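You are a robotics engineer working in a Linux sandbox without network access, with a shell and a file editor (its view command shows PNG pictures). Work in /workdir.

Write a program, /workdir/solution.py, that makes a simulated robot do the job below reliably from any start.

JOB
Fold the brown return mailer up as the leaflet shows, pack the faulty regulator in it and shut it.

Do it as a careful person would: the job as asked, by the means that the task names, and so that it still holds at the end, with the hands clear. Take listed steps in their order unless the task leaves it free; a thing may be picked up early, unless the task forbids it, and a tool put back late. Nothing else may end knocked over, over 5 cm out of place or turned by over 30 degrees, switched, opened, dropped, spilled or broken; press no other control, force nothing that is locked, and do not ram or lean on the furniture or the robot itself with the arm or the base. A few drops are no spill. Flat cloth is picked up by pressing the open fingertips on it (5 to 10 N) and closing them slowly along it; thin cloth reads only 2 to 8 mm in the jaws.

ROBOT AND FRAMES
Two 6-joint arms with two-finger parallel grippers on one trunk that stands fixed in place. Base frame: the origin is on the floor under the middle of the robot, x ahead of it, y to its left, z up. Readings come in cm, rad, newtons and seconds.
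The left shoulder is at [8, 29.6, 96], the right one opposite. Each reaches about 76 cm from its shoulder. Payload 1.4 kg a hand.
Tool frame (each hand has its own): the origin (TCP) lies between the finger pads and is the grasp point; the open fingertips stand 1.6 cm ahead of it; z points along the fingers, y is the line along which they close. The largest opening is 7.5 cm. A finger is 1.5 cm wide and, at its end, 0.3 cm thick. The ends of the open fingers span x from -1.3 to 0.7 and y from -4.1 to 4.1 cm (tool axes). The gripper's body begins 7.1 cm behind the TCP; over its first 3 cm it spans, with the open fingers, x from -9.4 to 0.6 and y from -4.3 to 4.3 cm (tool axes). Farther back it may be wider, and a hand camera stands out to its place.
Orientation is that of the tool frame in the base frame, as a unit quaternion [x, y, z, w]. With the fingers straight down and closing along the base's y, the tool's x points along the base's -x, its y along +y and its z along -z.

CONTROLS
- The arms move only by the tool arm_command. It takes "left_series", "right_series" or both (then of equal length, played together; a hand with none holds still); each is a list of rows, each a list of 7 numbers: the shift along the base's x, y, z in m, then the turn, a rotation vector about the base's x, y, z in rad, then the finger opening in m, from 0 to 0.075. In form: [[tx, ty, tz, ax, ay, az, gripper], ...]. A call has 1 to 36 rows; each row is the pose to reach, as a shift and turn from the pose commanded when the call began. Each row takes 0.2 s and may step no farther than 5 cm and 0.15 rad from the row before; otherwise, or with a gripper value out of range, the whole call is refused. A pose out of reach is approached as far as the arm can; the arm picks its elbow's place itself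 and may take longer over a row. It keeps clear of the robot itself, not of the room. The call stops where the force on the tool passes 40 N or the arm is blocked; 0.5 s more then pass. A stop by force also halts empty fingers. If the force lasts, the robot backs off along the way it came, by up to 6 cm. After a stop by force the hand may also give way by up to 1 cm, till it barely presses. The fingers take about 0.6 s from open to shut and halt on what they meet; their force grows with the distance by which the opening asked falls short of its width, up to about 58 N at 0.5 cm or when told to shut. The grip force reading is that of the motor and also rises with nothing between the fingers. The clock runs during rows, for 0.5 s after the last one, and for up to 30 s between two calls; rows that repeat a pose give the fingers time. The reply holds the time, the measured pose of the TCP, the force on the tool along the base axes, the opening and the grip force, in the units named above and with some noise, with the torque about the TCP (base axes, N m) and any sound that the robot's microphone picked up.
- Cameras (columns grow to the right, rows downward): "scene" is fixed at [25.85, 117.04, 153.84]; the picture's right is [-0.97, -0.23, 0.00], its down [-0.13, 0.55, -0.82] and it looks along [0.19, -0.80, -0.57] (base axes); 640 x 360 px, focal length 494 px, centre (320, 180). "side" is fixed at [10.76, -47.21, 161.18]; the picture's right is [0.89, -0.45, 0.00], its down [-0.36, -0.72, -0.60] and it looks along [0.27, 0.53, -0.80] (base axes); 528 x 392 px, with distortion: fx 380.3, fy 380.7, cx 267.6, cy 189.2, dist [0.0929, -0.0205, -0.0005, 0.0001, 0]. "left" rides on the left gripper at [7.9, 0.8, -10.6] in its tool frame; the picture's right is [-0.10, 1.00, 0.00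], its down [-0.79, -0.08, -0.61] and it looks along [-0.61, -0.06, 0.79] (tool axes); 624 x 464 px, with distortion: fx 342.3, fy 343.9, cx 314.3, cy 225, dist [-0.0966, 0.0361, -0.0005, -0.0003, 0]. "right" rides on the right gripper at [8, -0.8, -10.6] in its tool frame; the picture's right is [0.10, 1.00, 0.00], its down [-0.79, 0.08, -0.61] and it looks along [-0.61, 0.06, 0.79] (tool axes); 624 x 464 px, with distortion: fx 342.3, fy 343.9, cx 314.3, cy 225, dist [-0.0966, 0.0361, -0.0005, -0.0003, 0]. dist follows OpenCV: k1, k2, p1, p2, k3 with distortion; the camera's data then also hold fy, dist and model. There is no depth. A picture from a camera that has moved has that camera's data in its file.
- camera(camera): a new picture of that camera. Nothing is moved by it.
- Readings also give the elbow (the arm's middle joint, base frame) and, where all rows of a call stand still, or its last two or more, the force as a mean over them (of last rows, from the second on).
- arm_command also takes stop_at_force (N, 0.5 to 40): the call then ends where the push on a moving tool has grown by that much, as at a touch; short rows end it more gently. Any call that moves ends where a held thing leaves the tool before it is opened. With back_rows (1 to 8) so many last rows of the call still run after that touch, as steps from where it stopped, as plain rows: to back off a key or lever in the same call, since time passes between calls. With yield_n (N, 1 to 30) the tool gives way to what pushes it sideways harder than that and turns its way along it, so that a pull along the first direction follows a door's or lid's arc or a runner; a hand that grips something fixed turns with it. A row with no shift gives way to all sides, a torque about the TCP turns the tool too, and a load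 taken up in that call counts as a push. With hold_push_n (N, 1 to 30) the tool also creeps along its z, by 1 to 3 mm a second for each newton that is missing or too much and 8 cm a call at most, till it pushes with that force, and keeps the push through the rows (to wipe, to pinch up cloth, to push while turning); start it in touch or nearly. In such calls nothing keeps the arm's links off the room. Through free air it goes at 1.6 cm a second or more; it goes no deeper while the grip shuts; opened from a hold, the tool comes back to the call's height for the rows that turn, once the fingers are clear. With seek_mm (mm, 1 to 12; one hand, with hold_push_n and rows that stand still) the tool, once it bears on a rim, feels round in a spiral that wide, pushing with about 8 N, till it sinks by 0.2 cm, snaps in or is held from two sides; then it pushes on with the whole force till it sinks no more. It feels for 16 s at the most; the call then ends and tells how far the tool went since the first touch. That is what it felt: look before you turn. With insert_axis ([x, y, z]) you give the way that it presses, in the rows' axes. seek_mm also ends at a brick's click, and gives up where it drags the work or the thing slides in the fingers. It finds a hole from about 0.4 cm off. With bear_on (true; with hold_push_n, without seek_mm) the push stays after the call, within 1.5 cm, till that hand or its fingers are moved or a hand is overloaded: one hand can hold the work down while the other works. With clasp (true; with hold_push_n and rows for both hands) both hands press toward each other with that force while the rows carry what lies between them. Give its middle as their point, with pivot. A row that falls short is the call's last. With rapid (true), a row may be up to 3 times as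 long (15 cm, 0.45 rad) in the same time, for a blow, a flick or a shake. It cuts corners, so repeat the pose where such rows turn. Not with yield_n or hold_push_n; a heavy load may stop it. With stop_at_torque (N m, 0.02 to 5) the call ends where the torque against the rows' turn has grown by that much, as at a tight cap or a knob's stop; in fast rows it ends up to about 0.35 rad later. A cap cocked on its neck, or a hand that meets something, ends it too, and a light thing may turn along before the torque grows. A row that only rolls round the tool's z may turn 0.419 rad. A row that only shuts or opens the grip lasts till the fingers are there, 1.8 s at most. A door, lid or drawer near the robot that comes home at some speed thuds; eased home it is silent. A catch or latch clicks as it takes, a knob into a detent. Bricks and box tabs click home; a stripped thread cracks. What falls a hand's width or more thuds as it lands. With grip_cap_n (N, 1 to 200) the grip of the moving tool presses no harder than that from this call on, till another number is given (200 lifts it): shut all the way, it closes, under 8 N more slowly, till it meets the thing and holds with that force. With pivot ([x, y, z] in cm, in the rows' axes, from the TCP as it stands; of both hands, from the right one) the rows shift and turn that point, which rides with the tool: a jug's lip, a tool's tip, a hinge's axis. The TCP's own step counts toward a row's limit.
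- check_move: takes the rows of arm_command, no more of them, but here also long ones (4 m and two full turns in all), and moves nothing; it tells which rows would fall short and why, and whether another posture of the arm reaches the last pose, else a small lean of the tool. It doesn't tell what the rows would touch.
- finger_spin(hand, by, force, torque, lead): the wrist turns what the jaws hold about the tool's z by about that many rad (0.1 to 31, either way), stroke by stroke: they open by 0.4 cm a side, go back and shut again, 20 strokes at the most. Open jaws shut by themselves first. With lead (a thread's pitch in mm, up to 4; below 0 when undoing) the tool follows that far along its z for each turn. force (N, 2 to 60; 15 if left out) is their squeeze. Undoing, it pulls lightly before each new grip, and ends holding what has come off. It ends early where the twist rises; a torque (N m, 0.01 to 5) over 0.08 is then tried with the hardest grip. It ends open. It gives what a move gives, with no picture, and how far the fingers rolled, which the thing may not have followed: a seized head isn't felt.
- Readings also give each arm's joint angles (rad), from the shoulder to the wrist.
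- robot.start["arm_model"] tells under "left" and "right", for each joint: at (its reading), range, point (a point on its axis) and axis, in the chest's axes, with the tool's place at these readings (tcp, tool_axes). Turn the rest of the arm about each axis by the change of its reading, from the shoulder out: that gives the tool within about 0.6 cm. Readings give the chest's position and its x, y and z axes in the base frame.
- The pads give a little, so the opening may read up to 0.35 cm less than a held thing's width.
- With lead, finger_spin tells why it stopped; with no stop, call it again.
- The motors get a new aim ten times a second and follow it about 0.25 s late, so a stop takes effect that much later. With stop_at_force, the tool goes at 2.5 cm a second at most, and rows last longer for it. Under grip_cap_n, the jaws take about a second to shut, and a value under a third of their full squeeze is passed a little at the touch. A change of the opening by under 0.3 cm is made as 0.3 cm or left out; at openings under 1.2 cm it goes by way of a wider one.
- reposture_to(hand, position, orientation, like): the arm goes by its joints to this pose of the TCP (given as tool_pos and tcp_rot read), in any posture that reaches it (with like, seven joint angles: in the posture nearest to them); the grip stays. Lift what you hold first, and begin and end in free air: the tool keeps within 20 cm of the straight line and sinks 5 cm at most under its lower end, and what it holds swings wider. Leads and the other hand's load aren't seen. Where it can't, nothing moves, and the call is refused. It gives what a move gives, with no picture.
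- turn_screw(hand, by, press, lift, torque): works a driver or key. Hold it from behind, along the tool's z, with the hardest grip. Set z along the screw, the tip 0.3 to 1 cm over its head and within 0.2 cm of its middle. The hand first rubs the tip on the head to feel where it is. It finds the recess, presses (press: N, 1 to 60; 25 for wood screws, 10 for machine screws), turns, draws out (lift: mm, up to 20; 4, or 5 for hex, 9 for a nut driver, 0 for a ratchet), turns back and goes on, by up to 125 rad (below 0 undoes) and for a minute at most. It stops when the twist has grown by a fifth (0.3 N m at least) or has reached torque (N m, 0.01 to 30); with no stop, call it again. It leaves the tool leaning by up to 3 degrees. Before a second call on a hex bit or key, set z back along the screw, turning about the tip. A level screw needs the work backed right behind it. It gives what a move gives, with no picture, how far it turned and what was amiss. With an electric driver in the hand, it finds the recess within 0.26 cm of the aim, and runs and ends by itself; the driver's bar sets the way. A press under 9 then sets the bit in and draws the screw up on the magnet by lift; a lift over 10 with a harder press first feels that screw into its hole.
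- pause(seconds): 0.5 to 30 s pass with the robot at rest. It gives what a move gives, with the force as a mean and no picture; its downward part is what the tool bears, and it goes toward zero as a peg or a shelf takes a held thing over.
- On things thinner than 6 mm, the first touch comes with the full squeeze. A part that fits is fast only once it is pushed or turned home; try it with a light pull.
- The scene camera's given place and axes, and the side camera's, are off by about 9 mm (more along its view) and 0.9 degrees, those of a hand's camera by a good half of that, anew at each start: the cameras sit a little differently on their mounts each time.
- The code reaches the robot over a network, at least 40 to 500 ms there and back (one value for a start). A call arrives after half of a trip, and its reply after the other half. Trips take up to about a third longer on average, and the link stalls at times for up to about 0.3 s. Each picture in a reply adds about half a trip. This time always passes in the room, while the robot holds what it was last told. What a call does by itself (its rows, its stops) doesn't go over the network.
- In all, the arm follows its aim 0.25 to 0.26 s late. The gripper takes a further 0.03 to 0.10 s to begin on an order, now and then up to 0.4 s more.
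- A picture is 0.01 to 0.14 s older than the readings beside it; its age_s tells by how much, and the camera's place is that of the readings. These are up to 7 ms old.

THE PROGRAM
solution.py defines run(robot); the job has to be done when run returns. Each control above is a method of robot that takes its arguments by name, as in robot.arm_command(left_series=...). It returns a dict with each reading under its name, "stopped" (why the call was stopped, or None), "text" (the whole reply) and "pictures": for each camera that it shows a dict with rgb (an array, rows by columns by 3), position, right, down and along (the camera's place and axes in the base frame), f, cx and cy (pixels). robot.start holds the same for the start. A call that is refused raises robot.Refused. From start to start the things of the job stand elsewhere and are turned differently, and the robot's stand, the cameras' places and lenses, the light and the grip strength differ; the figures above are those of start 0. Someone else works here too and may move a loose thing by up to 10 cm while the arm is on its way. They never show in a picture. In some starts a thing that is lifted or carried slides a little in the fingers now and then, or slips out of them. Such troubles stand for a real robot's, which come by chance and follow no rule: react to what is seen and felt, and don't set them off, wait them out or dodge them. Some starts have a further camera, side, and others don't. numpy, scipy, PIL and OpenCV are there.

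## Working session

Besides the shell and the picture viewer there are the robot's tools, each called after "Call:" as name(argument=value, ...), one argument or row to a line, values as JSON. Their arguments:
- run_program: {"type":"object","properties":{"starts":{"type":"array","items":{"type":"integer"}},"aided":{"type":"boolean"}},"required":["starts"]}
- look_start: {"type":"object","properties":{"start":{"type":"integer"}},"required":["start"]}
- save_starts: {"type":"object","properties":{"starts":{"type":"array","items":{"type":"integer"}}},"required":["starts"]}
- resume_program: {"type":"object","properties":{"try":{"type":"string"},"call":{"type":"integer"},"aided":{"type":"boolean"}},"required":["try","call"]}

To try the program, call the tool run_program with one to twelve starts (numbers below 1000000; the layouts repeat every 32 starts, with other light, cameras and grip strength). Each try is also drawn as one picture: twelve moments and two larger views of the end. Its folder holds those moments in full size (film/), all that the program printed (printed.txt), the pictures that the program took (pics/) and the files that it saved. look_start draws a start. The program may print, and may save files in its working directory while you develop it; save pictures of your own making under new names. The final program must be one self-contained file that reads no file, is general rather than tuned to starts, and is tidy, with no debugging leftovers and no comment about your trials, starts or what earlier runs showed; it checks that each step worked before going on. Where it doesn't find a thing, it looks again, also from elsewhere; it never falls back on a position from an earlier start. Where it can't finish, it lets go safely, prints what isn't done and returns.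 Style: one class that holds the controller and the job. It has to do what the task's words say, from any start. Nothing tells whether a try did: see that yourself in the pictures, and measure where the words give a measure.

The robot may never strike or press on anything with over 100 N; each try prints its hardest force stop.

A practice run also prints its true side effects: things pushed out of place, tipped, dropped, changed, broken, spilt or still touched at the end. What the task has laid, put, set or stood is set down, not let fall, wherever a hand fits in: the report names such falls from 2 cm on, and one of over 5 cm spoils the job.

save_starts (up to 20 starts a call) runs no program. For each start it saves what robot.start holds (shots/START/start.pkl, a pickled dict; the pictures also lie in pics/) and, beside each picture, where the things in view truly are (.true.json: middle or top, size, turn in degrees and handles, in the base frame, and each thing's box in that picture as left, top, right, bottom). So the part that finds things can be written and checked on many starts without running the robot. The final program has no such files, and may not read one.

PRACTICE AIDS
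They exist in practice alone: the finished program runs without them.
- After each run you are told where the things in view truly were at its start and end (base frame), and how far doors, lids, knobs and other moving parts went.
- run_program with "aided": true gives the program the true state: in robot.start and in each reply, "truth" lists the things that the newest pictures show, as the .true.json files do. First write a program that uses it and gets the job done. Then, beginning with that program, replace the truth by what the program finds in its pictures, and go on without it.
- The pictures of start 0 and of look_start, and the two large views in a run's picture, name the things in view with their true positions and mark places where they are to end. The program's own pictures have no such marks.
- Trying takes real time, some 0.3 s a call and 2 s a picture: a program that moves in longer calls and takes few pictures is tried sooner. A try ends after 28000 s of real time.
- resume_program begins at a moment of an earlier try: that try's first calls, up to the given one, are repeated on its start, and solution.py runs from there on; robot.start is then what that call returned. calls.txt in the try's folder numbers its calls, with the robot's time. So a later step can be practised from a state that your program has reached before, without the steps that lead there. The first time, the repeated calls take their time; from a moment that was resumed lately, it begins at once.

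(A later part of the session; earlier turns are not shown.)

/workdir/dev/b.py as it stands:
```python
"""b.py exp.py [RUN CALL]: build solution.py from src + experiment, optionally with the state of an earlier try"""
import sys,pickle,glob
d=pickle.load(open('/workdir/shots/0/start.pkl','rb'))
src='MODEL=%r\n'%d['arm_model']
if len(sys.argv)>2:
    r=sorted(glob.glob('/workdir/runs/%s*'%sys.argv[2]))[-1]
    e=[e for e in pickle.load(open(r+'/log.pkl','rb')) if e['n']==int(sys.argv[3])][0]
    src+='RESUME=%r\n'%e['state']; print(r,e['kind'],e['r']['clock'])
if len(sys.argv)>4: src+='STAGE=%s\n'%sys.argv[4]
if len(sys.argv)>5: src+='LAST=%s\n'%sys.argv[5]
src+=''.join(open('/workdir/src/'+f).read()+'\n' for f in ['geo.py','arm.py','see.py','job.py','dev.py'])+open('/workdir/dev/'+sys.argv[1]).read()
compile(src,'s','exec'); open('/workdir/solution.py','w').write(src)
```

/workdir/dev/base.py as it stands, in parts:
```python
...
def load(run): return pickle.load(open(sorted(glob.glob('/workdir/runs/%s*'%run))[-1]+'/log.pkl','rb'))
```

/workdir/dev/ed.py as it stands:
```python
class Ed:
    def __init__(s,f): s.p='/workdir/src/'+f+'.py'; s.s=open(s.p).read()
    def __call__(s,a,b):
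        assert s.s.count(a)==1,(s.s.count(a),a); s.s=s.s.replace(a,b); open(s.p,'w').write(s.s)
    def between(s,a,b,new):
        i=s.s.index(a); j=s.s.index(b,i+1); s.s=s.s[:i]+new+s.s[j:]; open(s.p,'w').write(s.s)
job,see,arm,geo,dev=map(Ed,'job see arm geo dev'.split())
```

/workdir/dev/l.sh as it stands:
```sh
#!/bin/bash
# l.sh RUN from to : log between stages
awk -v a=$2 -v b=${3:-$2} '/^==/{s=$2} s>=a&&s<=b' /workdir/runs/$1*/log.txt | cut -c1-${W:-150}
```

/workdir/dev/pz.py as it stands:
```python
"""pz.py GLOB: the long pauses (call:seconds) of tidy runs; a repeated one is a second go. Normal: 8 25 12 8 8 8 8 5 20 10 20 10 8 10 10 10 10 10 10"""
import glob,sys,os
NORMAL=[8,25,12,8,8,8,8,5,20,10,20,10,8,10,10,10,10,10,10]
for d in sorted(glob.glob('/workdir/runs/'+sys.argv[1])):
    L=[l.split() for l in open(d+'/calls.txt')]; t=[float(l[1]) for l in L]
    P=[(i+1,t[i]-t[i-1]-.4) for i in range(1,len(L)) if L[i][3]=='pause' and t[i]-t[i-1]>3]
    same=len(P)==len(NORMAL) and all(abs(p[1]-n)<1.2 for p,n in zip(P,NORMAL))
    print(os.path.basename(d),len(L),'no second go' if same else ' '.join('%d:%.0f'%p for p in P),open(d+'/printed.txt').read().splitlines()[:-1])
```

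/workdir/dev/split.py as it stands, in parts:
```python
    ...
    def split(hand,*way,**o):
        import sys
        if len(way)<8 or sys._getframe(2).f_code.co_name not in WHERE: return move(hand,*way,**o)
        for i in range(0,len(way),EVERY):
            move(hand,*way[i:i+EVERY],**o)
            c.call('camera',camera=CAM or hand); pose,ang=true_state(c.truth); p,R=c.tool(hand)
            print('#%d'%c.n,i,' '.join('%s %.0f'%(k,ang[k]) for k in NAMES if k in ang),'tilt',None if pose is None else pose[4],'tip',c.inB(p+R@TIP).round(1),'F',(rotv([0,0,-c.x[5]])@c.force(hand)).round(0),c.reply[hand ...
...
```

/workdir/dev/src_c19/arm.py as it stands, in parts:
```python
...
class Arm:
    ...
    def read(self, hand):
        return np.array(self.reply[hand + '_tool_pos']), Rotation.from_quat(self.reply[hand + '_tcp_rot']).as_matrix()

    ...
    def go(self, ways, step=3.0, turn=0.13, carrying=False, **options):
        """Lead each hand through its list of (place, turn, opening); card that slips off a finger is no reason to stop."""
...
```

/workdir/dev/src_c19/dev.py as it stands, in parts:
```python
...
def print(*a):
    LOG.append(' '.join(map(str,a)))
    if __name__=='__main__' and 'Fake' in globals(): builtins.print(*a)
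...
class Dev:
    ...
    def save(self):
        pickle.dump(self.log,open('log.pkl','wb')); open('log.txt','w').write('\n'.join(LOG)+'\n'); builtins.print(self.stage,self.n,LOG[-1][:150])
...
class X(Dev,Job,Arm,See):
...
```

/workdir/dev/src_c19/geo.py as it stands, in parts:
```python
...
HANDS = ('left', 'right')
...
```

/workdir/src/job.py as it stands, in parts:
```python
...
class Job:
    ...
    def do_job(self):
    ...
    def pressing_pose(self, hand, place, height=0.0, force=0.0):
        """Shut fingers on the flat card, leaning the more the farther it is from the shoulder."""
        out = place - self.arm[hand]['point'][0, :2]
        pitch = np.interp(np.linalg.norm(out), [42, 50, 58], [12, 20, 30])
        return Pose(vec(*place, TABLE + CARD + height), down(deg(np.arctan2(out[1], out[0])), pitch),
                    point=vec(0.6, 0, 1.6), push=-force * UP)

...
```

```bash
cd /workdir; python3 dev/pz.py '16[01]_*'; cat > dev/endm.py <<'E'
"""endm.py GLOB: for each try the last look into the open box and the last look at the shut one"""
import glob,sys,os
from PIL import Image, ImageDraw
ds=sorted(glob.glob('/workdir/runs/'+sys.argv[1])); W,H=250,186
im=Image.new('RGB',(W*6,H*((len(ds)+2)//3)))
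for i,d in enumerate(ds):
    ps=sorted(glob.glob(d+'/pics/*.png'))
    for k,p in enumerate((ps[-4],ps[-1])):
        a=Image.open(p).convert('RGB').resize((W,H)); ImageDraw.Draw(a).text((4,H-14),d[-3:]+' '+os.path.basename(p),fill='yellow'); im.paste(a,((i%3*2+k)*W,i//3*H))
im.save('/tmp/endm.png')
E
python3 dev/endm.py '16[01]_*'
```

```text
160_start182 409 no second go []
160_start183 409 no second go []
160_start184 376 no second go []
160_start185 397 no second go []
160_start186 407 no second go []
160_start187 408 no second go []
161_start188 397 no second go []
161_start189 397 no second go []
161_start190 433 no second go ['Trouble while folding the crease "tuck": stopped in row 10 (left hand): the force on the tool passed its limit at 40 N (the readings are from after the stop); the commanded pose is now the measured one']
161_start191 417 no second go []
161_start192 375 no second go []
161_start193 753 no second go ['Trouble while laying the blank out: the blank does not follow', 'Trouble while laying the blank out: the blank does not follow']
```

View /tmp/endm.png

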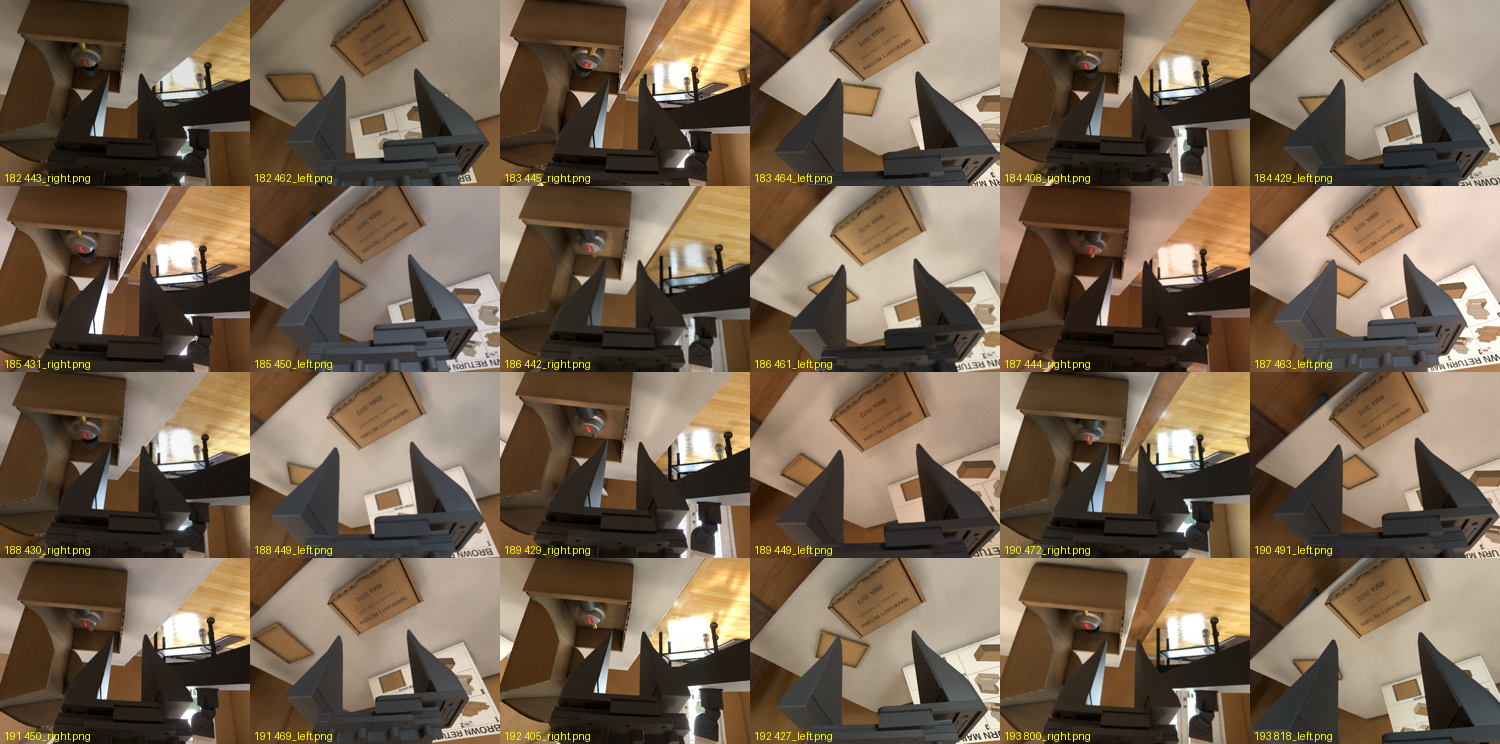

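```bash
cd /workdir
sed -n 281,366p src/job.py; cat > dev/last4.py <<'E'
Dev.PEEK=False
LAST=4
def run(robot):
    c=X(robot)
    try: c.do_job()
    except SystemExit: pass
    finally: c.save()
E
python3 dev/b.py last4.py
```

```text
    def lay_out(self, within=2.2):
        goal = self.first_stand()
        print('  goal', goal, self.second_stand(), 'edge', self.edge)  # DEV
        for _ in range(16):
            if self.off(goal) < within + self.attempt:
                return
            self.drag(*self.next_stroke(goal))
        raise Hitch('the blank does not follow')

    def next_stroke(self, goal, shortest=4.5):
        """The change to aim at and the fingers' paths; in a shorter stroke the arms would only bend."""
        for leg in self.first_legs(goal)[:60]:
            size = np.linalg.norm(leg * STAND_SCALE)
            lengths = (1.3 * size + 1.5) * 0.82 ** np.arange(14)
            for change in np.outer(lengths[lengths > shortest] / size, leg):
                paths = self.finger_paths(change)
                if paths:
                    return change, paths
        middle = self.at(0, 4.5, 0)[:2]
        change = np.r_[6 * unit((self.edge + 10, 10) - middle), 0]
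        return change, {'left' if middle[1] > 0 else 'right': np.linspace(middle, middle + change[:2], 10)}

    def first_legs(self, goal):
        """First legs of ways to the goal, the best first: short, with the blank on the table, within reach and clear of things."""
        start = self.x[STAND]
        short = change_of(start, goal)
        changes = np.array([short, short - (0, 0, np.sign(short[2]) * 2 * np.pi)])
        way, share, x, y = lattice([0, 1], np.linspace(0, 1, 5), np.arange(-12, 13, 3), np.arange(-12, 13, 3)).T
        whole = changes[way.astype(int)]
        first = whole * share[:, None] + np.c_[x, y, 0 * x]
        stands = start + np.concatenate([np.linspace(0, first, 8), np.linspace(first, whole, 8)])
        middles = stood(stands, np.array([[0, 4.5]]))[..., 0, :]
        faults = (np.maximum(2 - self.room(stands, OUTLINE), 0) + np.maximum(self.edge + 10 - middles[..., 0], 0)
                  + np.maximum(np.linalg.norm(middles - (8, 0), axis=-1) - 46, 0) * 0.2)
        lengths = np.linalg.norm(np.array([first, whole - first]) * STAND_SCALE, axis=-1)
        cost = 0.98 * lengths[0] + lengths[1] + 8 * (faults.reshape(2, 8, -1).mean(1) * lengths).sum(0) / 10
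        order = cost.argsort()
        return first[order[((lengths[0] > 2.5) | (lengths[1] < 0.01))[order]]]

    def pressing_pose(self, hand, place, height=0.0, force=0.0):
        """Shut fingers on the flat card, leaning the more the farther it is from the shoulder."""
        out = place - self.arm[hand]['point'][0, :2]
        pitch = np.interp(np.linalg.norm(out), [42, 50, 58], [12, 20, 30])
        return Pose(vec(*place, TABLE + CARD + height), down(deg(np.arctan2(out[1], out[0])), pitch),
                    point=vec(0.6, 0, 1.6), push=-force * UP)

    def finger_paths(self, change):
        """The path of each hand's fingertip that makes this change, if there are such."""
        stand, spots = self.x[STAND], lattice(np.arange(-20, 21, 1.5), np.arange(-10, 27, 1.5))
        spots, steps = spots[inland(spots) > 1.6], np.linspace(0, change, 10)
        paths = stood(stand + steps, spots)
        slipped = (stood(stand + steps / 2, spots) - stand[:2]) @ rotv(stand[2] * UP)[:2, :2]
        usable = (inland(slipped).min(0) > 1.2) & (paths[..., 0].min(0) > self.edge + 2)
        reach = [np.linalg.norm(paths - self.arm[hand]['point'][0, :2], axis=-1) for hand in HANDS]
        left, right = (np.flatnonzero(usable & (far.max(0) < 57) & (far.min(0) > 27)) for far in reach)
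        apart = np.linalg.norm(spots[left, None] - spots[right], axis=-1)
        abreast = (paths[..., 1][:, left, None] - paths[..., 1][:, None, right]).min(0)
        score = np.minimum(apart, 24) + 0.2 * np.minimum(abreast, 20) - 0.1 * (reach[0].max(0)[left, None] + reach[1].max(0)[right])
        score[(apart < 17) | (abreast < 10)] = -np.inf
        if np.isfinite(score).any():
            i, j = np.unravel_index(score.argmax(), score.shape)
            return {'left': paths[:, left[i]], 'right': paths[:, right[j]]}

    def drag(self, change, paths, force=7):
        """One stroke with fingertips pressed on the blank, which follows a good half of the way."""
        stand, ways = self.x[STAND], {}
        print('  drag', change * (1, 1, 57.3), *(path[0] for path in paths.values()))  # DEV
        self.withdraw()
        for hand, path in paths.items():
            poses = [self.pressing_pose(hand, path[0], height, push) for height, push in ((5, 0), (0.8, 0), (0, 4), (0, force))]
            poses += [self.pressing_pose(hand, place, 0, force) for place in path[1:]]
            ways[hand] = self.plan(hand, poses + [self.pressing_pose(hand, path[-1], height) for height in (0.8, 5)], 'floor')
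        for hand, way in ways.items():
            self.travel(hand, way.pop(0))
        self.look(hand)
        if self.off(stand) > 1.5:
            return
        self.go({hand: way[:-2] for hand, way in ways.items()}, step=1.5)
        self.go({hand: [way[-2], *[(*way[-2][:2], 2)] * 3, (*way[-1][:2], 2)] for hand, way in ways.items()}, step=2)
        self.expect(STAND, stand + 0.58 * change, (2, 2, rad(8)))
        for hand in HANDS:
            self.park(hand)
        self.overview('left', (0, 4, 0))

    # ---- front and back walls
```

Call:
run_program(
  starts=[193,190],
  aided=true,
)

```text
start 193: the program ran to its end; ended at 952 s after 395 calls; force stops 0; side effects: none; picture: runs/162_start193/film.png
truly, at the start (base frame, cm): brown return mailer middle [46.9, 2.6, 74.1], turned -99.0 degrees; faulty regulator middle [52.4, -25.3, 76.0], turned 57.0 degrees; brown return mailer inside top [47.3, 2.6, 74.3], turned -99.0 degrees; brown return mailer left front ear middle [40.6, 15.2, 74.1], turned to -0.0 degrees (shut 90.0, open 0.0); brown return mailer front wall middle [38.7, 3.9, 74.1], turned to 0.0 degrees (shut 90.0, open 0.0); brown return mailer left outer wall middle [48.8, 14.5, 74.1], turned to -0.0 degrees (shut 90.0, open 0.0); brown return mailer left wall top middle [49.3, 17.4, 74.1], turned to 0.0 degrees (shut 90.0, open 0.0); brown return mailer left inner wall middle [49.7, 20.3, 74.1], turned to 0.0 degrees (shut 90.0, open 0.0); brown return mailer right front ear middle [37.0, -7.4, 74.1], turned to -0.0 degrees (shut 90.0, open 0.0); brown return mailer left back ear middle [56.8, 12.7, 74.1], turned to 0.0 degrees (shut 90.0, open 0.0); brown return mailer right outer wall middle [45.0, -9.2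, 74.1], turned to -0.0 degrees (shut 90.0, open 0.0); brown return mailer back wall middle [55.1, 1.3, 74.1], turned to -0.0 degrees (shut 90.0, open 0.0); brown return mailer right wall top middle [44.6, -12.2, 74.1], turned to 0.0 degrees (shut 90.0, open 0.0); brown return mailer right inner wall middle [44.1, -15.1, 74.1], turned to 0.0 degrees (shut 90.0, open 0.0); brown return mailer right back ear middle [53.2, -10.0, 74.1], turned to 0.0 degrees (shut 90.0, open 0.0); brown return mailer left lid wing middle [64.9, 10.0, 74.1], turned to 0.0 degrees (shut 90.0, open 0.0)
truly, at the end (base frame, cm): brown return mailer middle [45.1, 13.7, 74.2], turned -8.0 degrees; faulty regulator middle [52.4, -25.3, 76.0], turned 57.0 degrees; brown return mailer inside top [45.1, 14.1, 74.3], turned -8.0 degrees; brown return mailer tuck flap middle [48.5, 37.5, 75.0], turned to 21.0 degrees (shut 90.0, open 0.0); brown return mailer lid middle [47.4, 29.9, 74.2], turned to -0.0 degrees (shut 90.0, open 0.0); brown return mailer left lid wing middle [37.4, 31.5, 74.2], turned to 0.2 degrees (shut 90.0, open 0.0); brown return mailer right lid wing middle [57.4, 28.6, 74.2], turned to 0.3 degrees (shut 90.0, open 0.0); brown return mailer back wall middle [46.2, 21.9, 74.2], turned to -0.0 degrees (shut 90.0, open 0.0); brown return mailer left back ear middle [34.9, 23.4, 74.2], turned to 0.1 degrees (shut 90.0, open 0.0); brown return mailer right back ear middle [57.6, 20.1, 74.2], turned to 0.1 degrees (shut 90.0, open 0.0); brown return mailer left outer wall middle [33.2, 15.4, 74.2], turned to -0.0 degrees (shut 90.0, open 0.0); brown return mailer left wall top middle [30.2, 15.8, 74.2], turned to -0.1 degrees (shut 90.0, open 0.0); brown return mailer right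 outer wall middle [56.9, 12.0, 74.2], turned to -0.0 degrees (shut 90.0, open 0.0); brown return mailer left inner wall middle [27.3, 16.2, 74.2], turned to 0.1 degrees (shut 90.0, open 0.0); brown return mailer right wall top middle [59.9, 11.6, 74.2], turned to 0.5 degrees (shut 90.0, open 0.0); brown return mailer right inner wall middle [62.8, 11.1, 74.2], turned to 0.1 degrees (shut 90.0, open 0.0)
truly, parts that move: brown return mailer left front ear turns from 90 (shut) to 0 (open) degrees: -0 at the start, -0 to 0.5 on the way, 0.4 at the end; brown return mailer front wall turns from 90 (shut) to 0 (open) degrees: 0 at the start, 0 to 0.2 on the way, -0 at the end; brown return mailer left outer wall turns from 90 (shut) to 0 (open) degrees: -0 at the start, -0 to 0.1 on the way, -0 at the end; brown return mailer left wall top turns from 90 (shut) to 0 (open) degrees: 0 at the start, -0.2 to 0.3 on the way, -0.1 at the end; brown return mailer left inner wall turns from 90 (shut) to 0 (open) degrees: 0 at the start, 0 to 0.2 on the way, 0.1 at the end; brown return mailer right front ear turns from 90 (shut) to 0 (open) degrees: -0 at the start, -0.1 to 0.2 on the way, 0.1 at the end; brown return mailer left back ear turns from 90 (shut) to 0 (open) degrees: 0 at the start, 0 to 0.2 on the way, 0.1 at the end; brown return mailer right outer wall turns from 90 (shut) to 0 (open) degrees: -0 at the start, -0.1 to 0.1 on the way, -0 at the end
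4 395 #395 l (45.3 13.9 -8) err(0.2 0.2 0.2) tuck 21 | tuck=20 1290/2 94%82 s2

start 190: the program ran to its end; ended at 271 s after 123 calls; force stops 0; side effects: none; picture: runs/162_start190/film.png
truly, at the start (base frame, cm): brown return mailer middle [49.3, 27.9, 74.1], turned -58.0 degrees; faulty regulator middle [56.7, -11.7, 76.0], turned -88.0 degrees; brown return mailer inside top [49.6, 28.1, 74.3], turned -58.0 degrees; brown return mailer left inner wall middle [39.8, 43.1, 74.1], turned to 0.0 degrees (shut 90.0, open 0.0); brown return mailer left wall top middle [41.4, 40.6, 74.1], turned to 0.0 degrees (shut 90.0, open 0.0); brown return mailer left outer wall middle [42.9, 38.1, 74.1], turned to -0.0 degrees (shut 90.0, open 0.0); brown return mailer left front ear middle [36.3, 33.3, 74.1], turned to -0.0 degrees (shut 90.0, open 0.0); brown return mailer left back ear middle [50.2, 41.9, 74.1], turned to 0.0 degrees (shut 90.0, open 0.0); brown return mailer left lid wing middle [58.0, 45.2, 74.1], turned to 0.0 degrees (shut 90.0, open 0.0); regulator tray middle [56.7, -11.3, 74.7], turned -88.0 degrees
truly, at the end (base frame, cm): brown return mailer middle [43.5, 15.2, 74.2], turned 1.0 degrees; faulty regulator middle [56.7, -11.7, 76.0], turned -88.0 degrees; brown return mailer inside top [43.5, 15.6, 74.3], turned 1.0 degrees; brown return mailer tuck flap middle [42.9, 39.3, 74.8], turned to 16.3 degrees (shut 90.0, open 0.0); brown return mailer lid middle [43.1, 31.7, 74.2], turned to -0.0 degrees (shut 90.0, open 0.0); brown return mailer left lid wing middle [33.0, 31.5, 74.2], turned to 0.6 degrees (shut 90.0, open 0.0); brown return mailer right lid wing middle [53.2, 32.1, 74.2], turned to 0.6 degrees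 (shut 90.0, open 0.0); brown return mailer back wall middle [43.3, 23.5, 74.2], turned to -0.0 degrees (shut 90.0, open 0.0); brown return mailer left back ear middle [31.9, 23.1, 74.2], turned to 0.1 degrees (shut 90.0, open 0.0); brown return mailer right back ear middle [54.8, 23.7, 74.2], turned to 0.3 degrees (shut 90.0, open 0.0); brown return mailer left outer wall middle [31.6, 14.9, 74.1], turned to -0.2 degrees (shut 90.0, open 0.0); brown return mailer left wall top middle [28.6, 14.8, 74.1], turned to 0.2 degrees (shut 90.0, open 0.0); brown return mailer right outer wall middle [55.5, 15.5, 74.2], turned to -0.0 degrees (shut 90.0, open 0.0); brown return mailer left inner wall middle [25.6, 14.8, 74.1], turned to -0.0 degrees (shut 90.0, open 0.0); brown return mailer right wall top middle [58.5, 15.6, 74.2], turned to 0.0 degrees (shut 90.0, open 0.0); brown return mailer right inner wall middle [61.5, 15.7, 74.2], turned to 0.0 degrees (shut 90.0, open 0.0)
truly, parts that move: brown return mailer left inner wall turns from 90 (shut) to 0 (open) degrees: 0 at the start, 0 to 0 on the way, -0 at the end; brown return mailer left wall top turns from 90 (shut) to 0 (open) degrees: 0 at the start, 0 to 0.3 on the way, 0.2 at the end; brown return mailer left outer wall turns from 90 (shut) to 0 (open) degrees: -0 at the start, -0.2 to -0 on the way, -0.2 at the end; brown return mailer left front ear turns from 90 (shut) to 0 (open) degrees: -0 at the start, -0 to 0.1 on the way, 0.1 at the end; brown return mailer left back ear turns from 90 (shut) to 0 (open) degrees: 0 at the start, 0 to 0.1 on the way, 0.1 at the end; brown return mailer left lid wing turns from 90 (shut) to 0 (open) degrees: 0 at the start, 0 to 0.6 on the way, 0.6 at the end; brown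 return mailer front wall turns from 90 (shut) to 0 (open) degrees: 0 at the start, 0 to 0 on the way, 0 at the end; brown return mailer back wall turns from 90 (shut) to 0 (open) degrees: -0 at the start, -0.1 to -0 on the way, -0 at the end
4 123 #123 l (43.4 15.3 1) err(-0.1 0.1 -0.1) tuck 16 | tuck=15 1315/4 97%79 s1
```

```bash
cd /workdir; cp dev/final_160.py solution.py; W=150 bash dev/l.sh 162_start193 2 2 | head -70; W=150 bash dev/l.sh 162_start190 4 4 | head
```

```text
== 2 laying the blank out 33
  goal [43.   15.    0.05] [42.   11.   -1.47] edge 33.0
  drag [-4.96  4.96  0.  ] [41.16 11.87] [ 43.13 -15.72]
#37 r (46.9 2.8 -98) err(-0.0 0.2 1.0)  |  1202/12 93%231 s3 
#44 l (45.5 5.4 -103) err(-0.1 0.1 1.0)  |  1413/9 98%302 s2 f0.62
  drag [-5.97  6.7  74.41] [55.53 12.79] [38.62 -6.3 ]
#49 r (45.5 5.5 -104) err(-0.1 0.2 0.9)  |  1321/19 93%353 s3 
#56 l (50.3 12.9 -86) err(-0.3 -0.1 0.7)  |  1263/16 98%327 s32 f0.50
  drag [-9.3  0.   0. ] [45.51 25.16] [47.11 -0.29]
#61 r (50.3 13.1 -87) err(-0.3 0.1 0.2)  |  1390/24 95%390 s3 
#68 l (46.1 12.4 -96) err(-0.2 0.0 1.1)  |  1473/11 95%311 s3 f0.68
  drag [-5.64  0.96 37.25] [49.43 24.63] [36.49  3.44]
#73 r (45.9 12.4 -97) err(-0.4 0.0 0.9)  |  1352/22 97%360 s4 
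#80 l (46.3 11.1 -92) err(-0.6 -0.1 1.1)  |  1423/17 95%313 s10 f0.70
  drag [-5.76  1.46 35.82] [48.83 23.53] [37.38 -0.03]
#85 r (46.4 11.2 -93) err(-0.5 0.0 0.8)  |  1114/23 97%367 s3 
#92 l (46.5 11.0 -87) err(-0.5 0.1 1.1)  |  1361/18 97%314 s8 f0.68
  drag [-5.85  1.5  34.05] [47.95 22.11] [38.57 -0.88]
#97 r (46.5 11.1 -87) err(-0.5 0.2 0.9)  |  1066/22 98%353 s2 
#104 l (46.6 11.0 -84) err(-0.5 0.1 1.0)  |  1343/17 97%315 s8 f0.67
  drag [-5.9   1.51 33.1 ] [47.51 22.15] [39.25 -1.26]
#109 r (46.6 11.1 -84) err(-0.5 0.2 1.0)  |  1013/17 98%357 s3 
#116 l (46.4 11.4 -81) err(-0.4 0.2 1.0)  |  1335/17 96%316 s7 f0.68
  drag [-5.85  1.36 31.8 ] [48.02 22.84] [39.64  0.16]
#121 r (46.4 11.4 -81) err(-0.4 0.2 0.7)  |  1171/23 97%376 s2 
#128 l (45.3 11.9 -74) err(-0.5 0.2 0.9)  |  1305/14 97%315 s4 f0.70
  drag [-2.45  3.28 80.82] [54.14 21.13] [38.26  5.7 ]
#133 r (45.4 11.7 -74) err(-0.4 0.0 1.1)  |  1511/15 98%331 s3 
#140 l (50.8 15.0 -56) err(-0.5 0.2 1.4)  |  1171/9 98%326 s27 f0.17
  drag [-7.63  0.01 22.63] [46.3 25.2] [50.25  0.68]
#145 r (50.9 15.0 -56) err(-0.4 0.2 1.4)  |  1135/13 97%282 s4 
#152 l (49.1 15.5 -52) err(-0.5 0.1 0.9)  |  1278/13 98%308 s4 f0.65
  drag [-2.55 -0.23 23.09] [41.97 27.78] [47.63  3.61]
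#157 r (49.2 15.5 -52) err(-0.4 0.1 1.2)  |  1232/15 98%339 s2 
#164 l (49.1 15.8 -47) err(-0.5 0.1 0.9)  |  1326/11 99%294 s3 f0.67
  drag [-2.61 -0.34 21.55] [42.18 28.45] [47.59  4.88]
#169 r (49.2 15.9 -47) err(-0.4 0.2 1.1)  |  1260/14 97%349 s2 
#176 l (49.4 15.9 -47) err(-0.5 0.1 1.2)  |  1287/10 98%296 s4 f0.66
  drag [-2.73 -0.4  21.28] [42.33 28.52] [48.    5.01]
#181 r (49.5 16.0 -47) err(-0.4 0.2 1.2)  |  1316/18 98%374 s1 
#188 l (49.7 16.0 -46) err(-0.5 0.1 1.3)  |  1286/9 99%294 s4 f0.66
  drag [-2.88 -0.44 20.89] [42.45 28.49] [48.52  5.07]
#193 r (49.8 16.1 -46) err(-0.4 0.2 1.4)  |  1292/12 98%336 s1 
#200 l (49.5 16.1 -43) err(-0.4 0.1 1.2)  |  1327/11 99%278 s2 f0.66
  drag [-4.92 -0.83 34.64] [58.49 28.86] [45.57  8.14]
#205 r (49.5 16.3 -43) err(-0.4 0.3 0.9)  |  1361/18 97%418 s6 
#212 l (48.1 16.1 -32) err(-0.3 0.0 1.5)  |  1386/9 97%263 s3 f0.67
  drag [-5.71 -1.24 39.12] [55.43 31.58] [44.46  8.37]
#217 r (48.1 16.2 -32) err(-0.3 0.1 1.1)  |  1369/20 97%407 s1 
#224 l (47.6 15.9 -28) err(-0.3 0.1 1.2)  |  1358/16 96%320 s8 f0.69
Trouble while laying the blank out: the blank does not follow
   at #224 lay_out
#228 l (47.7 15.9 -28) err(-0.2 0.1 1.2)  |  1003/6 98%290 s1 f0.73
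  goal [43.   15.    0.05] [42.   11.   -1.47] edge 33.0
  drag [-5.37 -1.04 35.48] [53.34 30.52] [43.27  8.68]
#233 r (47.5 16.0 -29) err(-0.4 0.2 0.8)  |  1314/13 98%416 s4 
#240 l (46.7 15.4 -23) err(-0.3 -0.0 1.0)  |  1400/9 96%305 s6 f0.65
  drag [-4.35 -0.43 30.64] [49.64 30.99] [41.54  8.35]
#245 r (46.6 15.6 -23) err(-0.4 0.2 0.8)  |  1205/21 99%403 s2 
#252 l (46.7 15.1 -22) err(-0.2 0.1 1.1)  |  1413/11 97%309 s6 f0.67
  drag [-4.3  -0.13 29.21] [49.18 30.8 ] [40.25  8.52]
#257 r (46.5 15.1 -22) err(-0.4 0.1 0.8)  |  1152/13 99%439 s2 
#264 l (46.5 14.5 -20) err(-0.2 0.2 1.4)  |  1395/13 97%311 s5 f0.66
  drag [-4.13  0.57 27.14] [47.51 32.21] [38.88  8.22]
#269 r (46.2 14.5 -20) err(-0.5 0.2 1.0)  |  1113/11 98%442 s2 
#276 l (46.1 14.2 -17) err(-0.3 0.2 1.2)  |  1431/15 97%291 s4 f0.61
  drag [-3.78  0.96 24.29] [45.82 30.5 ] [35.97  8.4 ]
#281 r (45.9 14.2 -17) err(-0.5 0.2 0.8)  |  983/13 99%426 s1 
#288 l (45.7 13.9 -13) err(-0.3 0.2 1.2)  |  1418/16 97%284 s3 f0.60
  drag [-3.45  1.43 20.55] [44.41 30.11] [35.99  7.43]
== 4 folding the crease "tuck" 114
  goal [43.   15.    0.05] [40.54 19.   -1.43] edge 32.0
#117 l (43.4 15.4 1) err(-0.1 -0.0 0.0)  |  1581/44 97%133 s2 
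#123 l (43.4 15.3 1) err(-0.1 0.1 -0.1) tuck 16 | tuck=15 1315/4 97%79 s1 
```

```bash
cd /workdir; cat > dev/dr.py <<'E'
"""dr.py RUN…: for each drag the share that the blank followed, and the hands' readings at its end"""
import pickle,sys,re,numpy as np
for run in sys.argv[1:]:
    L=pickle.load(open('/workdir/runs/%s/log.pkl'%run,'rb')); print(run)
    ds=[e for e in L if e['kind']=='move' and e['stack'][:3]==['go','drag','lay_out'] or e['stack'][:2]==['go','drag']]
    for e in ds[::2][:int(__import__('os').environ.get('N',8))]:
        s=pickle.loads(e['state']); r=e['r']
        print(' ',e['n'],*['%s F%s aim-read%s z%.1f |'%(h[0],np.round(r[h+'_contact_force']).astype(int),np.round(s['aim'][h][0]-r[h+'_tool_pos'],1),r[h+'_tool_pos'][2]) for h in('left','right')])
E
N=14 python3 dev/dr.py 162_start193; python3 dev/dr.py 162_start190 118_start129 157_start176; grep -n "^STIFFNESS" src/*.py
```

```text
162_start193
  38 l F[ 5 -2 -3] aim-read[ 0.1 -0.1  0. ] z76.0 | r F[5 0 6] aim-read[-1.2  0.6 -0.1] z75.9 |
  50 l F[ 4 -1 -2] aim-read[-0.  -0.   0.1] z76.0 | r F[-6 -8 21] aim-read[ 1.5  2.2 -0.8] z75.8 |
  62 l F[ 5  0 -3] aim-read[ 0.1 -0.1  0. ] z76.0 | r F[7 3 7] aim-read[-2.1 -0.8 -0.5] z76.0 |
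  74 l F[ 4  1 -3] aim-read[ 0.2 -0.2  0. ] z76.0 | r F[-5  0  8] aim-read[ 0.2 -1.3 -0.6] z76.0 |
  86 l F[ 3  0 -2] aim-read[ 0.1 -0.2  0. ] z76.0 | r F[-4  2 10] aim-read[ 0.8 -0.7 -0.5] z76.0 |
  98 l F[-1  0 -1] aim-read[-0.  -0.2  0.1] z76.0 | r F[-6 -1 10] aim-read[ 1.1 -0.7 -0.6] z76.0 |
  110 l F[ 4 -1 -1] aim-read[0.1 0.1 0.1] z76.0 | r F[-2  3 15] aim-read[ 1.3 -0.4 -0.5] z76.0 |
  122 l F[ 4 -1 -1] aim-read[ 0.1 -0.1  0.1] z75.9 | r F[ 0  2 10] aim-read[ 0.5 -0.5 -0.6] z76.0 |
  134 l F[ 4  0 -2] aim-read[ 0.  -0.1  0.1] z76.0 | r F[-4 -3 14] aim-read[ 1.   0.2 -1. ] z76.0 |
  146 l F[1 0 0] aim-read[ 0.2 -0.1  0.2] z75.8 | r F[6 1 5] aim-read[-1.5 -0.1 -0.7] z76.0 |
  158 l F[ 3 -1 -2] aim-read[ 0.1 -0.   0.1] z75.9 | r F[-8 -3 16] aim-read[ 0.9 -0.2 -0.9] z75.9 |
  170 l F[ 4  0 -1] aim-read[-0.  -0.1  0.1] z75.9 | r F[-1  2 15] aim-read[ 0.6 -0.5 -0.9] z76.0 |
  182 l F[ 3  0 -1] aim-read[-0.1 -0.2  0.1] z75.9 | r F[-8 -4 14] aim-read[ 0.6 -0.6 -0.9] z76.0 |
  194 l F[ 4  0 -3] aim-read[-0.2 -0.2  0.1] z75.9 | r F[-7 -4 14] aim-read[ 0.4 -0.4 -0.9] z75.9 |
162_start190
  37 l F[5 3 5] aim-read[-1.4 -0.9 -0.5] z75.9 | r F[2 0 0] aim-read[0.  0.1 0. ] z97.0 |
  47 l F[-1  3  7] aim-read[-1.2 -0.7 -0.5] z75.9 | r F[0 0 1] aim-read[-0.   0.1  0. ] z97.0 |
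  58 l F[4 0 2] aim-read[-1.4 -0.2 -0.2] z75.9 | r F[3 4 4] aim-read[-0.8 -1.2 -0.7] z76.1 |
  70 l F[ 4  0 -3] aim-read[-0.3 -0.2 -0.1] z75.8 | r F[-6 -2  8] aim-read[ 0.1 -1.  -0.8] z76.0 |
  82 l F[5 0 3] aim-read[-1.6 -0.3 -0.2] z75.9 | r F[-5 -1  6] aim-read[ 0.3 -1.1 -0.5] z76.0 |
118_start129
  38 l F[ 4 -2  4] aim-read[-1.2  1.  -0.2] z75.9 | r F[ 0 -2  3] aim-read[-0.9  0.3 -0.2] z76.0 |
  50 l F[ 4  0 -1] aim-read[-0.6  0.1 -0.1] z75.9 | r F[-8 -7 20] aim-read[ 1.8  1.1 -0.9] z75.8 |
  62 l F[ 4  1 -3] aim-read[ 0.2 -0.1  0. ] z75.8 | r F[-7 -2  7] aim-read[ 0.4 -1.1 -0.7] z76.1 |
  74 l F[ 4  1 -2] aim-read[ 0.  -0.1 -0. ] z75.8 | r F[-3 -1  6] aim-read[-0.2 -1.3 -0.6] z76.2 |
  86 l F[5 1 0] aim-read[-0.6 -0.2 -0.1] z75.9 | r F[-4 -2  5] aim-read[-0.1 -1.4 -0.5] z76.2 |
157_start176
  38 l F[ 3 -1  2] aim-read[-0.9 -0.  -0. ] z75.7 | r F[6 4 4] aim-read[-1.5 -0.6 -0.5] z76.5 |
  50 l F[-4 -1  5] aim-read[ 0.7  0.2 -0.1] z75.7 | r F[6 2 6] aim-read[-1.9 -0.3 -0.7] z76.6 |
  62 l F[-4  1  8] aim-read[ 1.5 -0.3 -0.3] z75.7 | r F[ 4 -1  9] aim-read[-1.9  0.1 -1. ] z76.7 |
  74 l F[-11   2  12] aim-read[ 2.  -0.9 -0.5] z75.6 | r F[-2 -8  8] aim-read[-1.3  0.  -0.7] z76.6 |
  86 l F[-8  3 11] aim-read[ 1.5 -1.1 -0.4] z75.6 | r F[5 3 8] aim-read[-1.7 -0.4 -1. ] z76.8 |
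src/arm.py:1:STIFFNESS = np.array([250, 350, 250, 20, 22, 18.])
```

```bash
cd /workdir; cat > /tmp/e5.py <<'E'
exec(open('/workdir/dev/ed.py').read())
job('''        """One stroke with fingertips pressed on the blank, which follows a good half of the way."""
''','''        """One stroke with fingertips pressed on the blank, which follows a good half of the way.

        A fingertip that the card has not held above its command goes deeper in the next stroke.
        """
''')
job('''            poses = [self.pressing_pose(hand, path[0], height, push) for height, push in ((5, 0), (0.8, 0), (0, 4), (0, force))]
            poses += [self.pressing_pose(hand, place, 0, force) for place in path[1:]]
''','''            poses = [self.pressing_pose(hand, path[0], height, push) for height, push in ((5, 0), (0.8, 0), (0, 4))]
            poses += [self.pressing_pose(hand, place, -self.deeper[hand], force) for place in path]
''')
job('''        self.go({hand: way[:-2] for hand, way in ways.items()}, step=1.5)
''','''        self.go({hand: way[:-2] for hand, way in ways.items()}, step=1.5)
        for hand in ways:
            if self.read(hand)[0][2] < self.aim[hand][0][2] + 0.15:
                self.deeper[hand] = min(self.deeper[hand] + 0.2, 0.8)
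''')
E
python3 /tmp/e5.py; grep -n "def start_arms" -A14 src/arm.py; python3 - <<'E'
L=[l.split() for l in open('/workdir/runs/161_start190/calls.txt')]; t=[float(l[1]) for l in L]
print([(i+1,round(t[i]-t[i-1])) for i in range(1,len(L)) if L[i][3]=='pause' and t[i]-t[i-1]>3])
print(' '.join('%s%s%.0f'%(l[0],l[3][0],t[i]-t[i-1]) for i,l in enumerate(L) if 108<i<150))
E
sed -n 370,388p src/job.py
```

```text
25:    def start_arms(self, robot):
26-        self.robot, self.reply = robot, robot.start
27-        self.troubles = Hitch, robot.Refused, ValueError, np.linalg.LinAlgError, cv2.error
28-        chest = np.array(self.reply['chest position'])
29-        self.arm = {}
30-        self.reply['arm_model'] = self.reply.get('arm_model') or MODEL  # DEV
31-        for hand, model in self.reply['arm_model'].items():
32-            self.arm[hand] = dict(at=np.array(model['at'])[JOINTS], range=np.array(model['range'])[JOINTS],
33-                                  point=np.array(model['point'])[JOINTS] + chest, axis=unit(np.array(model['axis'])[JOINTS]),
34-                                  tcp=np.array(model['tcp']) + chest,
35-                                  turn=Rotation.from_matrix(np.array(model['tool_axes']).T).as_matrix())
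36-        self.aim = {hand: self.read(hand) for hand in HANDS}
37-        self.opening = {hand: self.reply[hand + '_width'] for hand in HANDS}
38-        self.obstacles, self.adrift, self.random = {'mounting plate': MOUNTING_PLATE}, set(HANDS), np.random.default_rng(0)
39-        self.holder, self.clicks, self.attempt = None, 0, 0
[(151, 9), (167, 26), (188, 13), (206, 9), (214, 9), (234, 9), (242, 9), (262, 6), (271, 21), (280, 11), (301, 21), (309, 11), (358, 9), (368, 11), (376, 11), (398, 11), (406, 11), (425, 11), (429, 11)]
110c0 111a2 112p2 113c0 114a5 115a3 116p2 117c0 118a4 119a7 120a3 121a3 122a2 123r1 124a3 125p2 126c0 127a3 128a2 129p2 130c0 131a3 132p2 133c0 134a4 135a7 136a5 137a3 138p2 139c0 140a5 141p2 142c0 143a5 144r1 145p2 146c0 147a2 148a4 149a9 150a2

    # ---- front and back walls

    def peel_tuck(self, hand='left', upto=48):
        """Pin the lid just inside the crease with one finger and curl the flap up with the other."""
        squeeze, press = 12 + self.attempt, -25 * UP

        def pose(roll, opening, height=0.0, push=0 * UP, span=5.7):
            return Pose(vec(-3, 20.92, CARD + height), down(0, 12, roll), opening, vec(0.5, -span / 2 - 0.1, 1.6), push)
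        poses = [pose(-3, 6.6, 3, span=6.6), pose(-3.5, 6.6, 0, -5 * UP, 6.6), pose(-3.5, 6.6, 0, press)]
        poses += [pose(roll, 4.3, 0, press - (0, (squeeze - 9) * (roll >= 0), 0)) for roll in np.r_[-3.5, 0, 2, 4, np.linspace(8, upto, 8)]]
        poses += [pose(upto, 7.5, 0, -5 * UP, 7.5), pose(upto, 7.5, 1, span=7.5), pose(upto / 2, 7.5, 7, span=7.5)]
        self.lay_out(6)
        touch, pin, pinch, *way = self.approach(hand, lambda: poses, 'tuck', grip_cap_n=squeeze)
        self.move(hand, touch, touch, pin, step=0.6)
        self.move(hand, *[pinch] * 6)
        self.move(hand, *way[:-3], *[way[-4]] * 8)
        self.peek(hand)  # DEV
        self.move(hand, *way[-3:], step=1.5, grip_cap_n=200)
```

```bash
cd /workdir; cat > /tmp/e6.py <<'E'
exec(open('/workdir/dev/ed.py').read())
arm('''        self.holder, self.clicks, self.attempt = None, 0, 0
''','''        self.holder, self.clicks, self.attempt, self.deeper = None, 0, 0, dict.fromkeys(HANDS, 0.0)
''')
E
python3 /tmp/e6.py; python3 dev/b.py last4.py
```

```text
(no output)
```

Call:
run_program(
  starts=[193],
  aided=true,
)

```text
start 193: the program ran to its end; ended at 342 s after 151 calls; force stops 0; side effects: none; picture: runs/163_start193/film.png
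truly, at the start (base frame, cm): brown return mailer middle [46.9, 2.6, 74.1], turned -99.0 degrees; faulty regulator middle [52.4, -25.3, 76.0], turned 57.0 degrees; brown return mailer inside top [47.3, 2.6, 74.3], turned -99.0 degrees; brown return mailer left front ear middle [40.6, 15.2, 74.1], turned to -0.0 degrees (shut 90.0, open 0.0); brown return mailer front wall middle [38.7, 3.9, 74.1], turned to 0.0 degrees (shut 90.0, open 0.0); brown return mailer left outer wall middle [48.8, 14.5, 74.1], turned to -0.0 degrees (shut 90.0, open 0.0); brown return mailer left wall top middle [49.3, 17.4, 74.1], turned to 0.0 degrees (shut 90.0, open 0.0); brown return mailer left inner wall middle [49.7, 20.3, 74.1], turned to 0.0 degrees (shut 90.0, open 0.0); brown return mailer right front ear middle [37.0, -7.4, 74.1], turned to -0.0 degrees (shut 90.0, open 0.0); brown return mailer left back ear middle [56.8, 12.7, 74.1], turned to 0.0 degrees (shut 90.0, open 0.0); brown return mailer right outer wall middle [45.0, -9.2, 74.1], turned to -0.0 degrees (shut 90.0, open 0.0); brown return mailer back wall middle [55.1, 1.3, 74.1], turned to -0.0 degrees (shut 90.0, open 0.0); brown return mailer right wall top middle [44.6, -12.2, 74.1], turned to 0.0 degrees (shut 90.0, open 0.0); brown return mailer right inner wall middle [44.1, -15.1, 74.1], turned to 0.0 degrees (shut 90.0, open 0.0); brown return mailer right back ear middle [53.2, -10.0, 74.1], turned to 0.0 degrees (shut 90.0, open 0.0); brown return mailer left lid wing middle [64.9, 10.0, 74.1], turned to 0.0 degrees (shut 90.0, open 0.0)
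truly, at the end (base frame, cm): brown return mailer middle [43.9, 14.5, 74.2], turned -4.0 degrees; faulty regulator middle [52.4, -25.3, 76.0], turned 57.0 degrees; brown return mailer inside top [44.0, 14.9, 74.3], turned -4.0 degrees; brown return mailer tuck flap middle [45.6, 38.5, 75.1], turned to 23.8 degrees (shut 90.0, open 0.0); brown return mailer lid middle [45.1, 30.9, 74.2], turned to -0.0 degrees (shut 90.0, open 0.0); brown return mailer left lid wing middle [35.0, 31.7, 74.2], turned to 0.2 degrees (shut 90.0, open 0.0); brown return mailer right lid wing middle [55.2, 30.4, 74.2], turned to 0.4 degrees (shut 90.0, open 0.0); brown return mailer back wall middle [44.5, 22.8, 74.2], turned to 0.0 degrees (shut 90.0, open 0.0); brown return mailer left back ear middle [33.1, 23.5, 74.2], turned to 0.2 degrees (shut 90.0, open 0.0); brown return mailer right back ear middle [55.9, 21.9, 74.2], turned to 0.3 degrees (shut 90.0, open 0.0); brown return mailer left outer wall middle [32.0, 15.3, 74.1], turned to -0.1 degrees (shut 90.0, open 0.0); brown return mailer left wall top middle [29.0, 15.5, 74.1], turned to -0.0 degrees (shut 90.0, open 0.0); brown return mailer right outer wall middle [55.9, 13.7, 74.2], turned to -0.0 degrees (shut 90.0, open 0.0); brown return mailer left inner wall middle [26.1, 15.7, 74.1], turned to 0.1 degrees (shut 90.0, open 0.0); brown return mailer right wall top middle [58.9, 13.5, 74.2], turned to 0.7 degrees (shut 90.0, open 0.0); brown return mailer right inner wall middle [61.8, 13.3, 74.2], turned to 0.1 degrees (shut 90.0, open 0.0)
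truly, parts that move: brown return mailer left front ear turns from 90 (shut) to 0 (open) degrees: -0 at the start, -0 to 0.4 on the way, 0.4 at the end; brown return mailer front wall turns from 90 (shut) to 0 (open) degrees: 0 at the start, 0 to 0.2 on the way, -0 at the end; brown return mailer left outer wall turns from 90 (shut) to 0 (open) degrees: -0 at the start, -0.1 to -0 on the way, -0.1 at the end; brown return mailer left wall top turns from 90 (shut) to 0 (open) degrees: 0 at the start, 0 to 0.4 on the way, -0 at the end; brown return mailer left inner wall turns from 90 (shut) to 0 (open) degrees: 0 at the start, 0 to 0.1 on the way, 0.1 at the end; brown return mailer right front ear turns from 90 (shut) to 0 (open) degrees: -0 at the start, -0 to 0.4 on the way, 0.4 at the end; brown return mailer left back ear turns from 90 (shut) to 0 (open) degrees: 0 at the start, 0 to 0.2 on the way, 0.2 at the end; brown return mailer right outer wall turns from 90 (shut) to 0 (open) degrees: -0 at the start, -0.1 to 0.1 on the way, -0 at the end
4 151 #151 l (44.4 14.9 -4) err(0.5 0.4 0.3) tuck 24 | tuck=23 1292/4 95%77 s3
```

```bash
cd /workdir; cp dev/final_160.py solution.py; W=90 bash dev/l.sh 163_start193 2 2 | grep -v " r (" | head -40; N=14 python3 dev/dr.py 163_start193
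```

```text
== 2 laying the blank out 33
  goal [43.   15.    0.05] [42.   11.   -1.47] edge 33.0
  drag [-4.96  4.96  0.  ] [41.09 11.84] [ 43.14 -15.74]
#44 l (45.4 5.7 -104) err(-0.1 0.2 0.8)  |  1421/13 97%302 s2 f0.62
  drag [-1.65  6.55 74.72] [49.89 15.87] [35.85 -3.88]
#56 l (49.4 12.2 -68) err(-0.2 0.3 0.7)  |  1255/9 97%305 s10 f0.67
  drag [-7.02  1.06 27.19] [47.15 23.19] [45.77 -1.6 ]
#68 l (47.1 12.7 -58) err(-0.1 0.1 0.6)  |  1304/9 98%304 s2 f0.67
  drag [-1.68  0.94 25.32] [42.6  26.46] [43.56  2.29]
#80 l (46.8 13.3 -49) err(-0.2 0.1 0.8)  |  1325/12 99%279 s2 f0.65
  drag [-4.11  1.8  55.86] [62.48 25.79] [42.07  5.84]
#92 l (45.8 15.8 -24) err(-0.1 0.1 0.7)  |  1449/14 97%248 s2 f0.59
  drag [-3.28 -0.9  31.66] [48.91 31.35] [40.51  8.82]
#104 l (44.9 15.4 -13) err(-0.2 0.1 0.8)  |  1451/10 99%239 s2 f0.54
  drag [-2.51 -0.49 20.49] [43.46 31.6 ] [36.72  8.52]
#116 l (43.8 15.0 -3) err(-0.3 -0.1 0.9)  |  1358/6 99%259 s1 f0.56
163_start193
  38 l F[ 4 -2 -2] aim-read[ 0.1 -0.1  0. ] z76.0 | r F[5 1 3] aim-read[-1.   0.5 -0.2] z75.9 |
  50 l F[ 5 -1  0] aim-read[-0.8 -0.   0. ] z75.9 | r F[-9 -6 22] aim-read[ 2.1  1.2 -0.7] z75.8 |
  62 l F[ 5 -2  2] aim-read[-1.2  0.1 -0.2] z75.9 | r F[-4 -2  9] aim-read[-0.4  0.  -0.7] z76.0 |
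  74 l F[5 0 0] aim-read[-1.1 -0.2 -0.2] z75.9 | r F[-6 -3 15] aim-read[ 1.3  0.  -0.7] z76.0 |
  86 l F[7 0 2] aim-read[-1.8 -0.2 -0.2] z75.9 | r F[-7 -3 13] aim-read[ 0.5 -0.2 -0.8] z76.0 |
  98 l F[5 1 1] aim-read[-1.2 -0.2 -0.2] z75.8 | r F[-2  2  7] aim-read[-0.  -1.3 -0.7] z76.2 |
  110 l F[4 1 1] aim-read[-0.9 -0.3 -0.2] z75.9 | r F[0 3 5] aim-read[-0.3 -1.5 -0.6] z76.2 |
```

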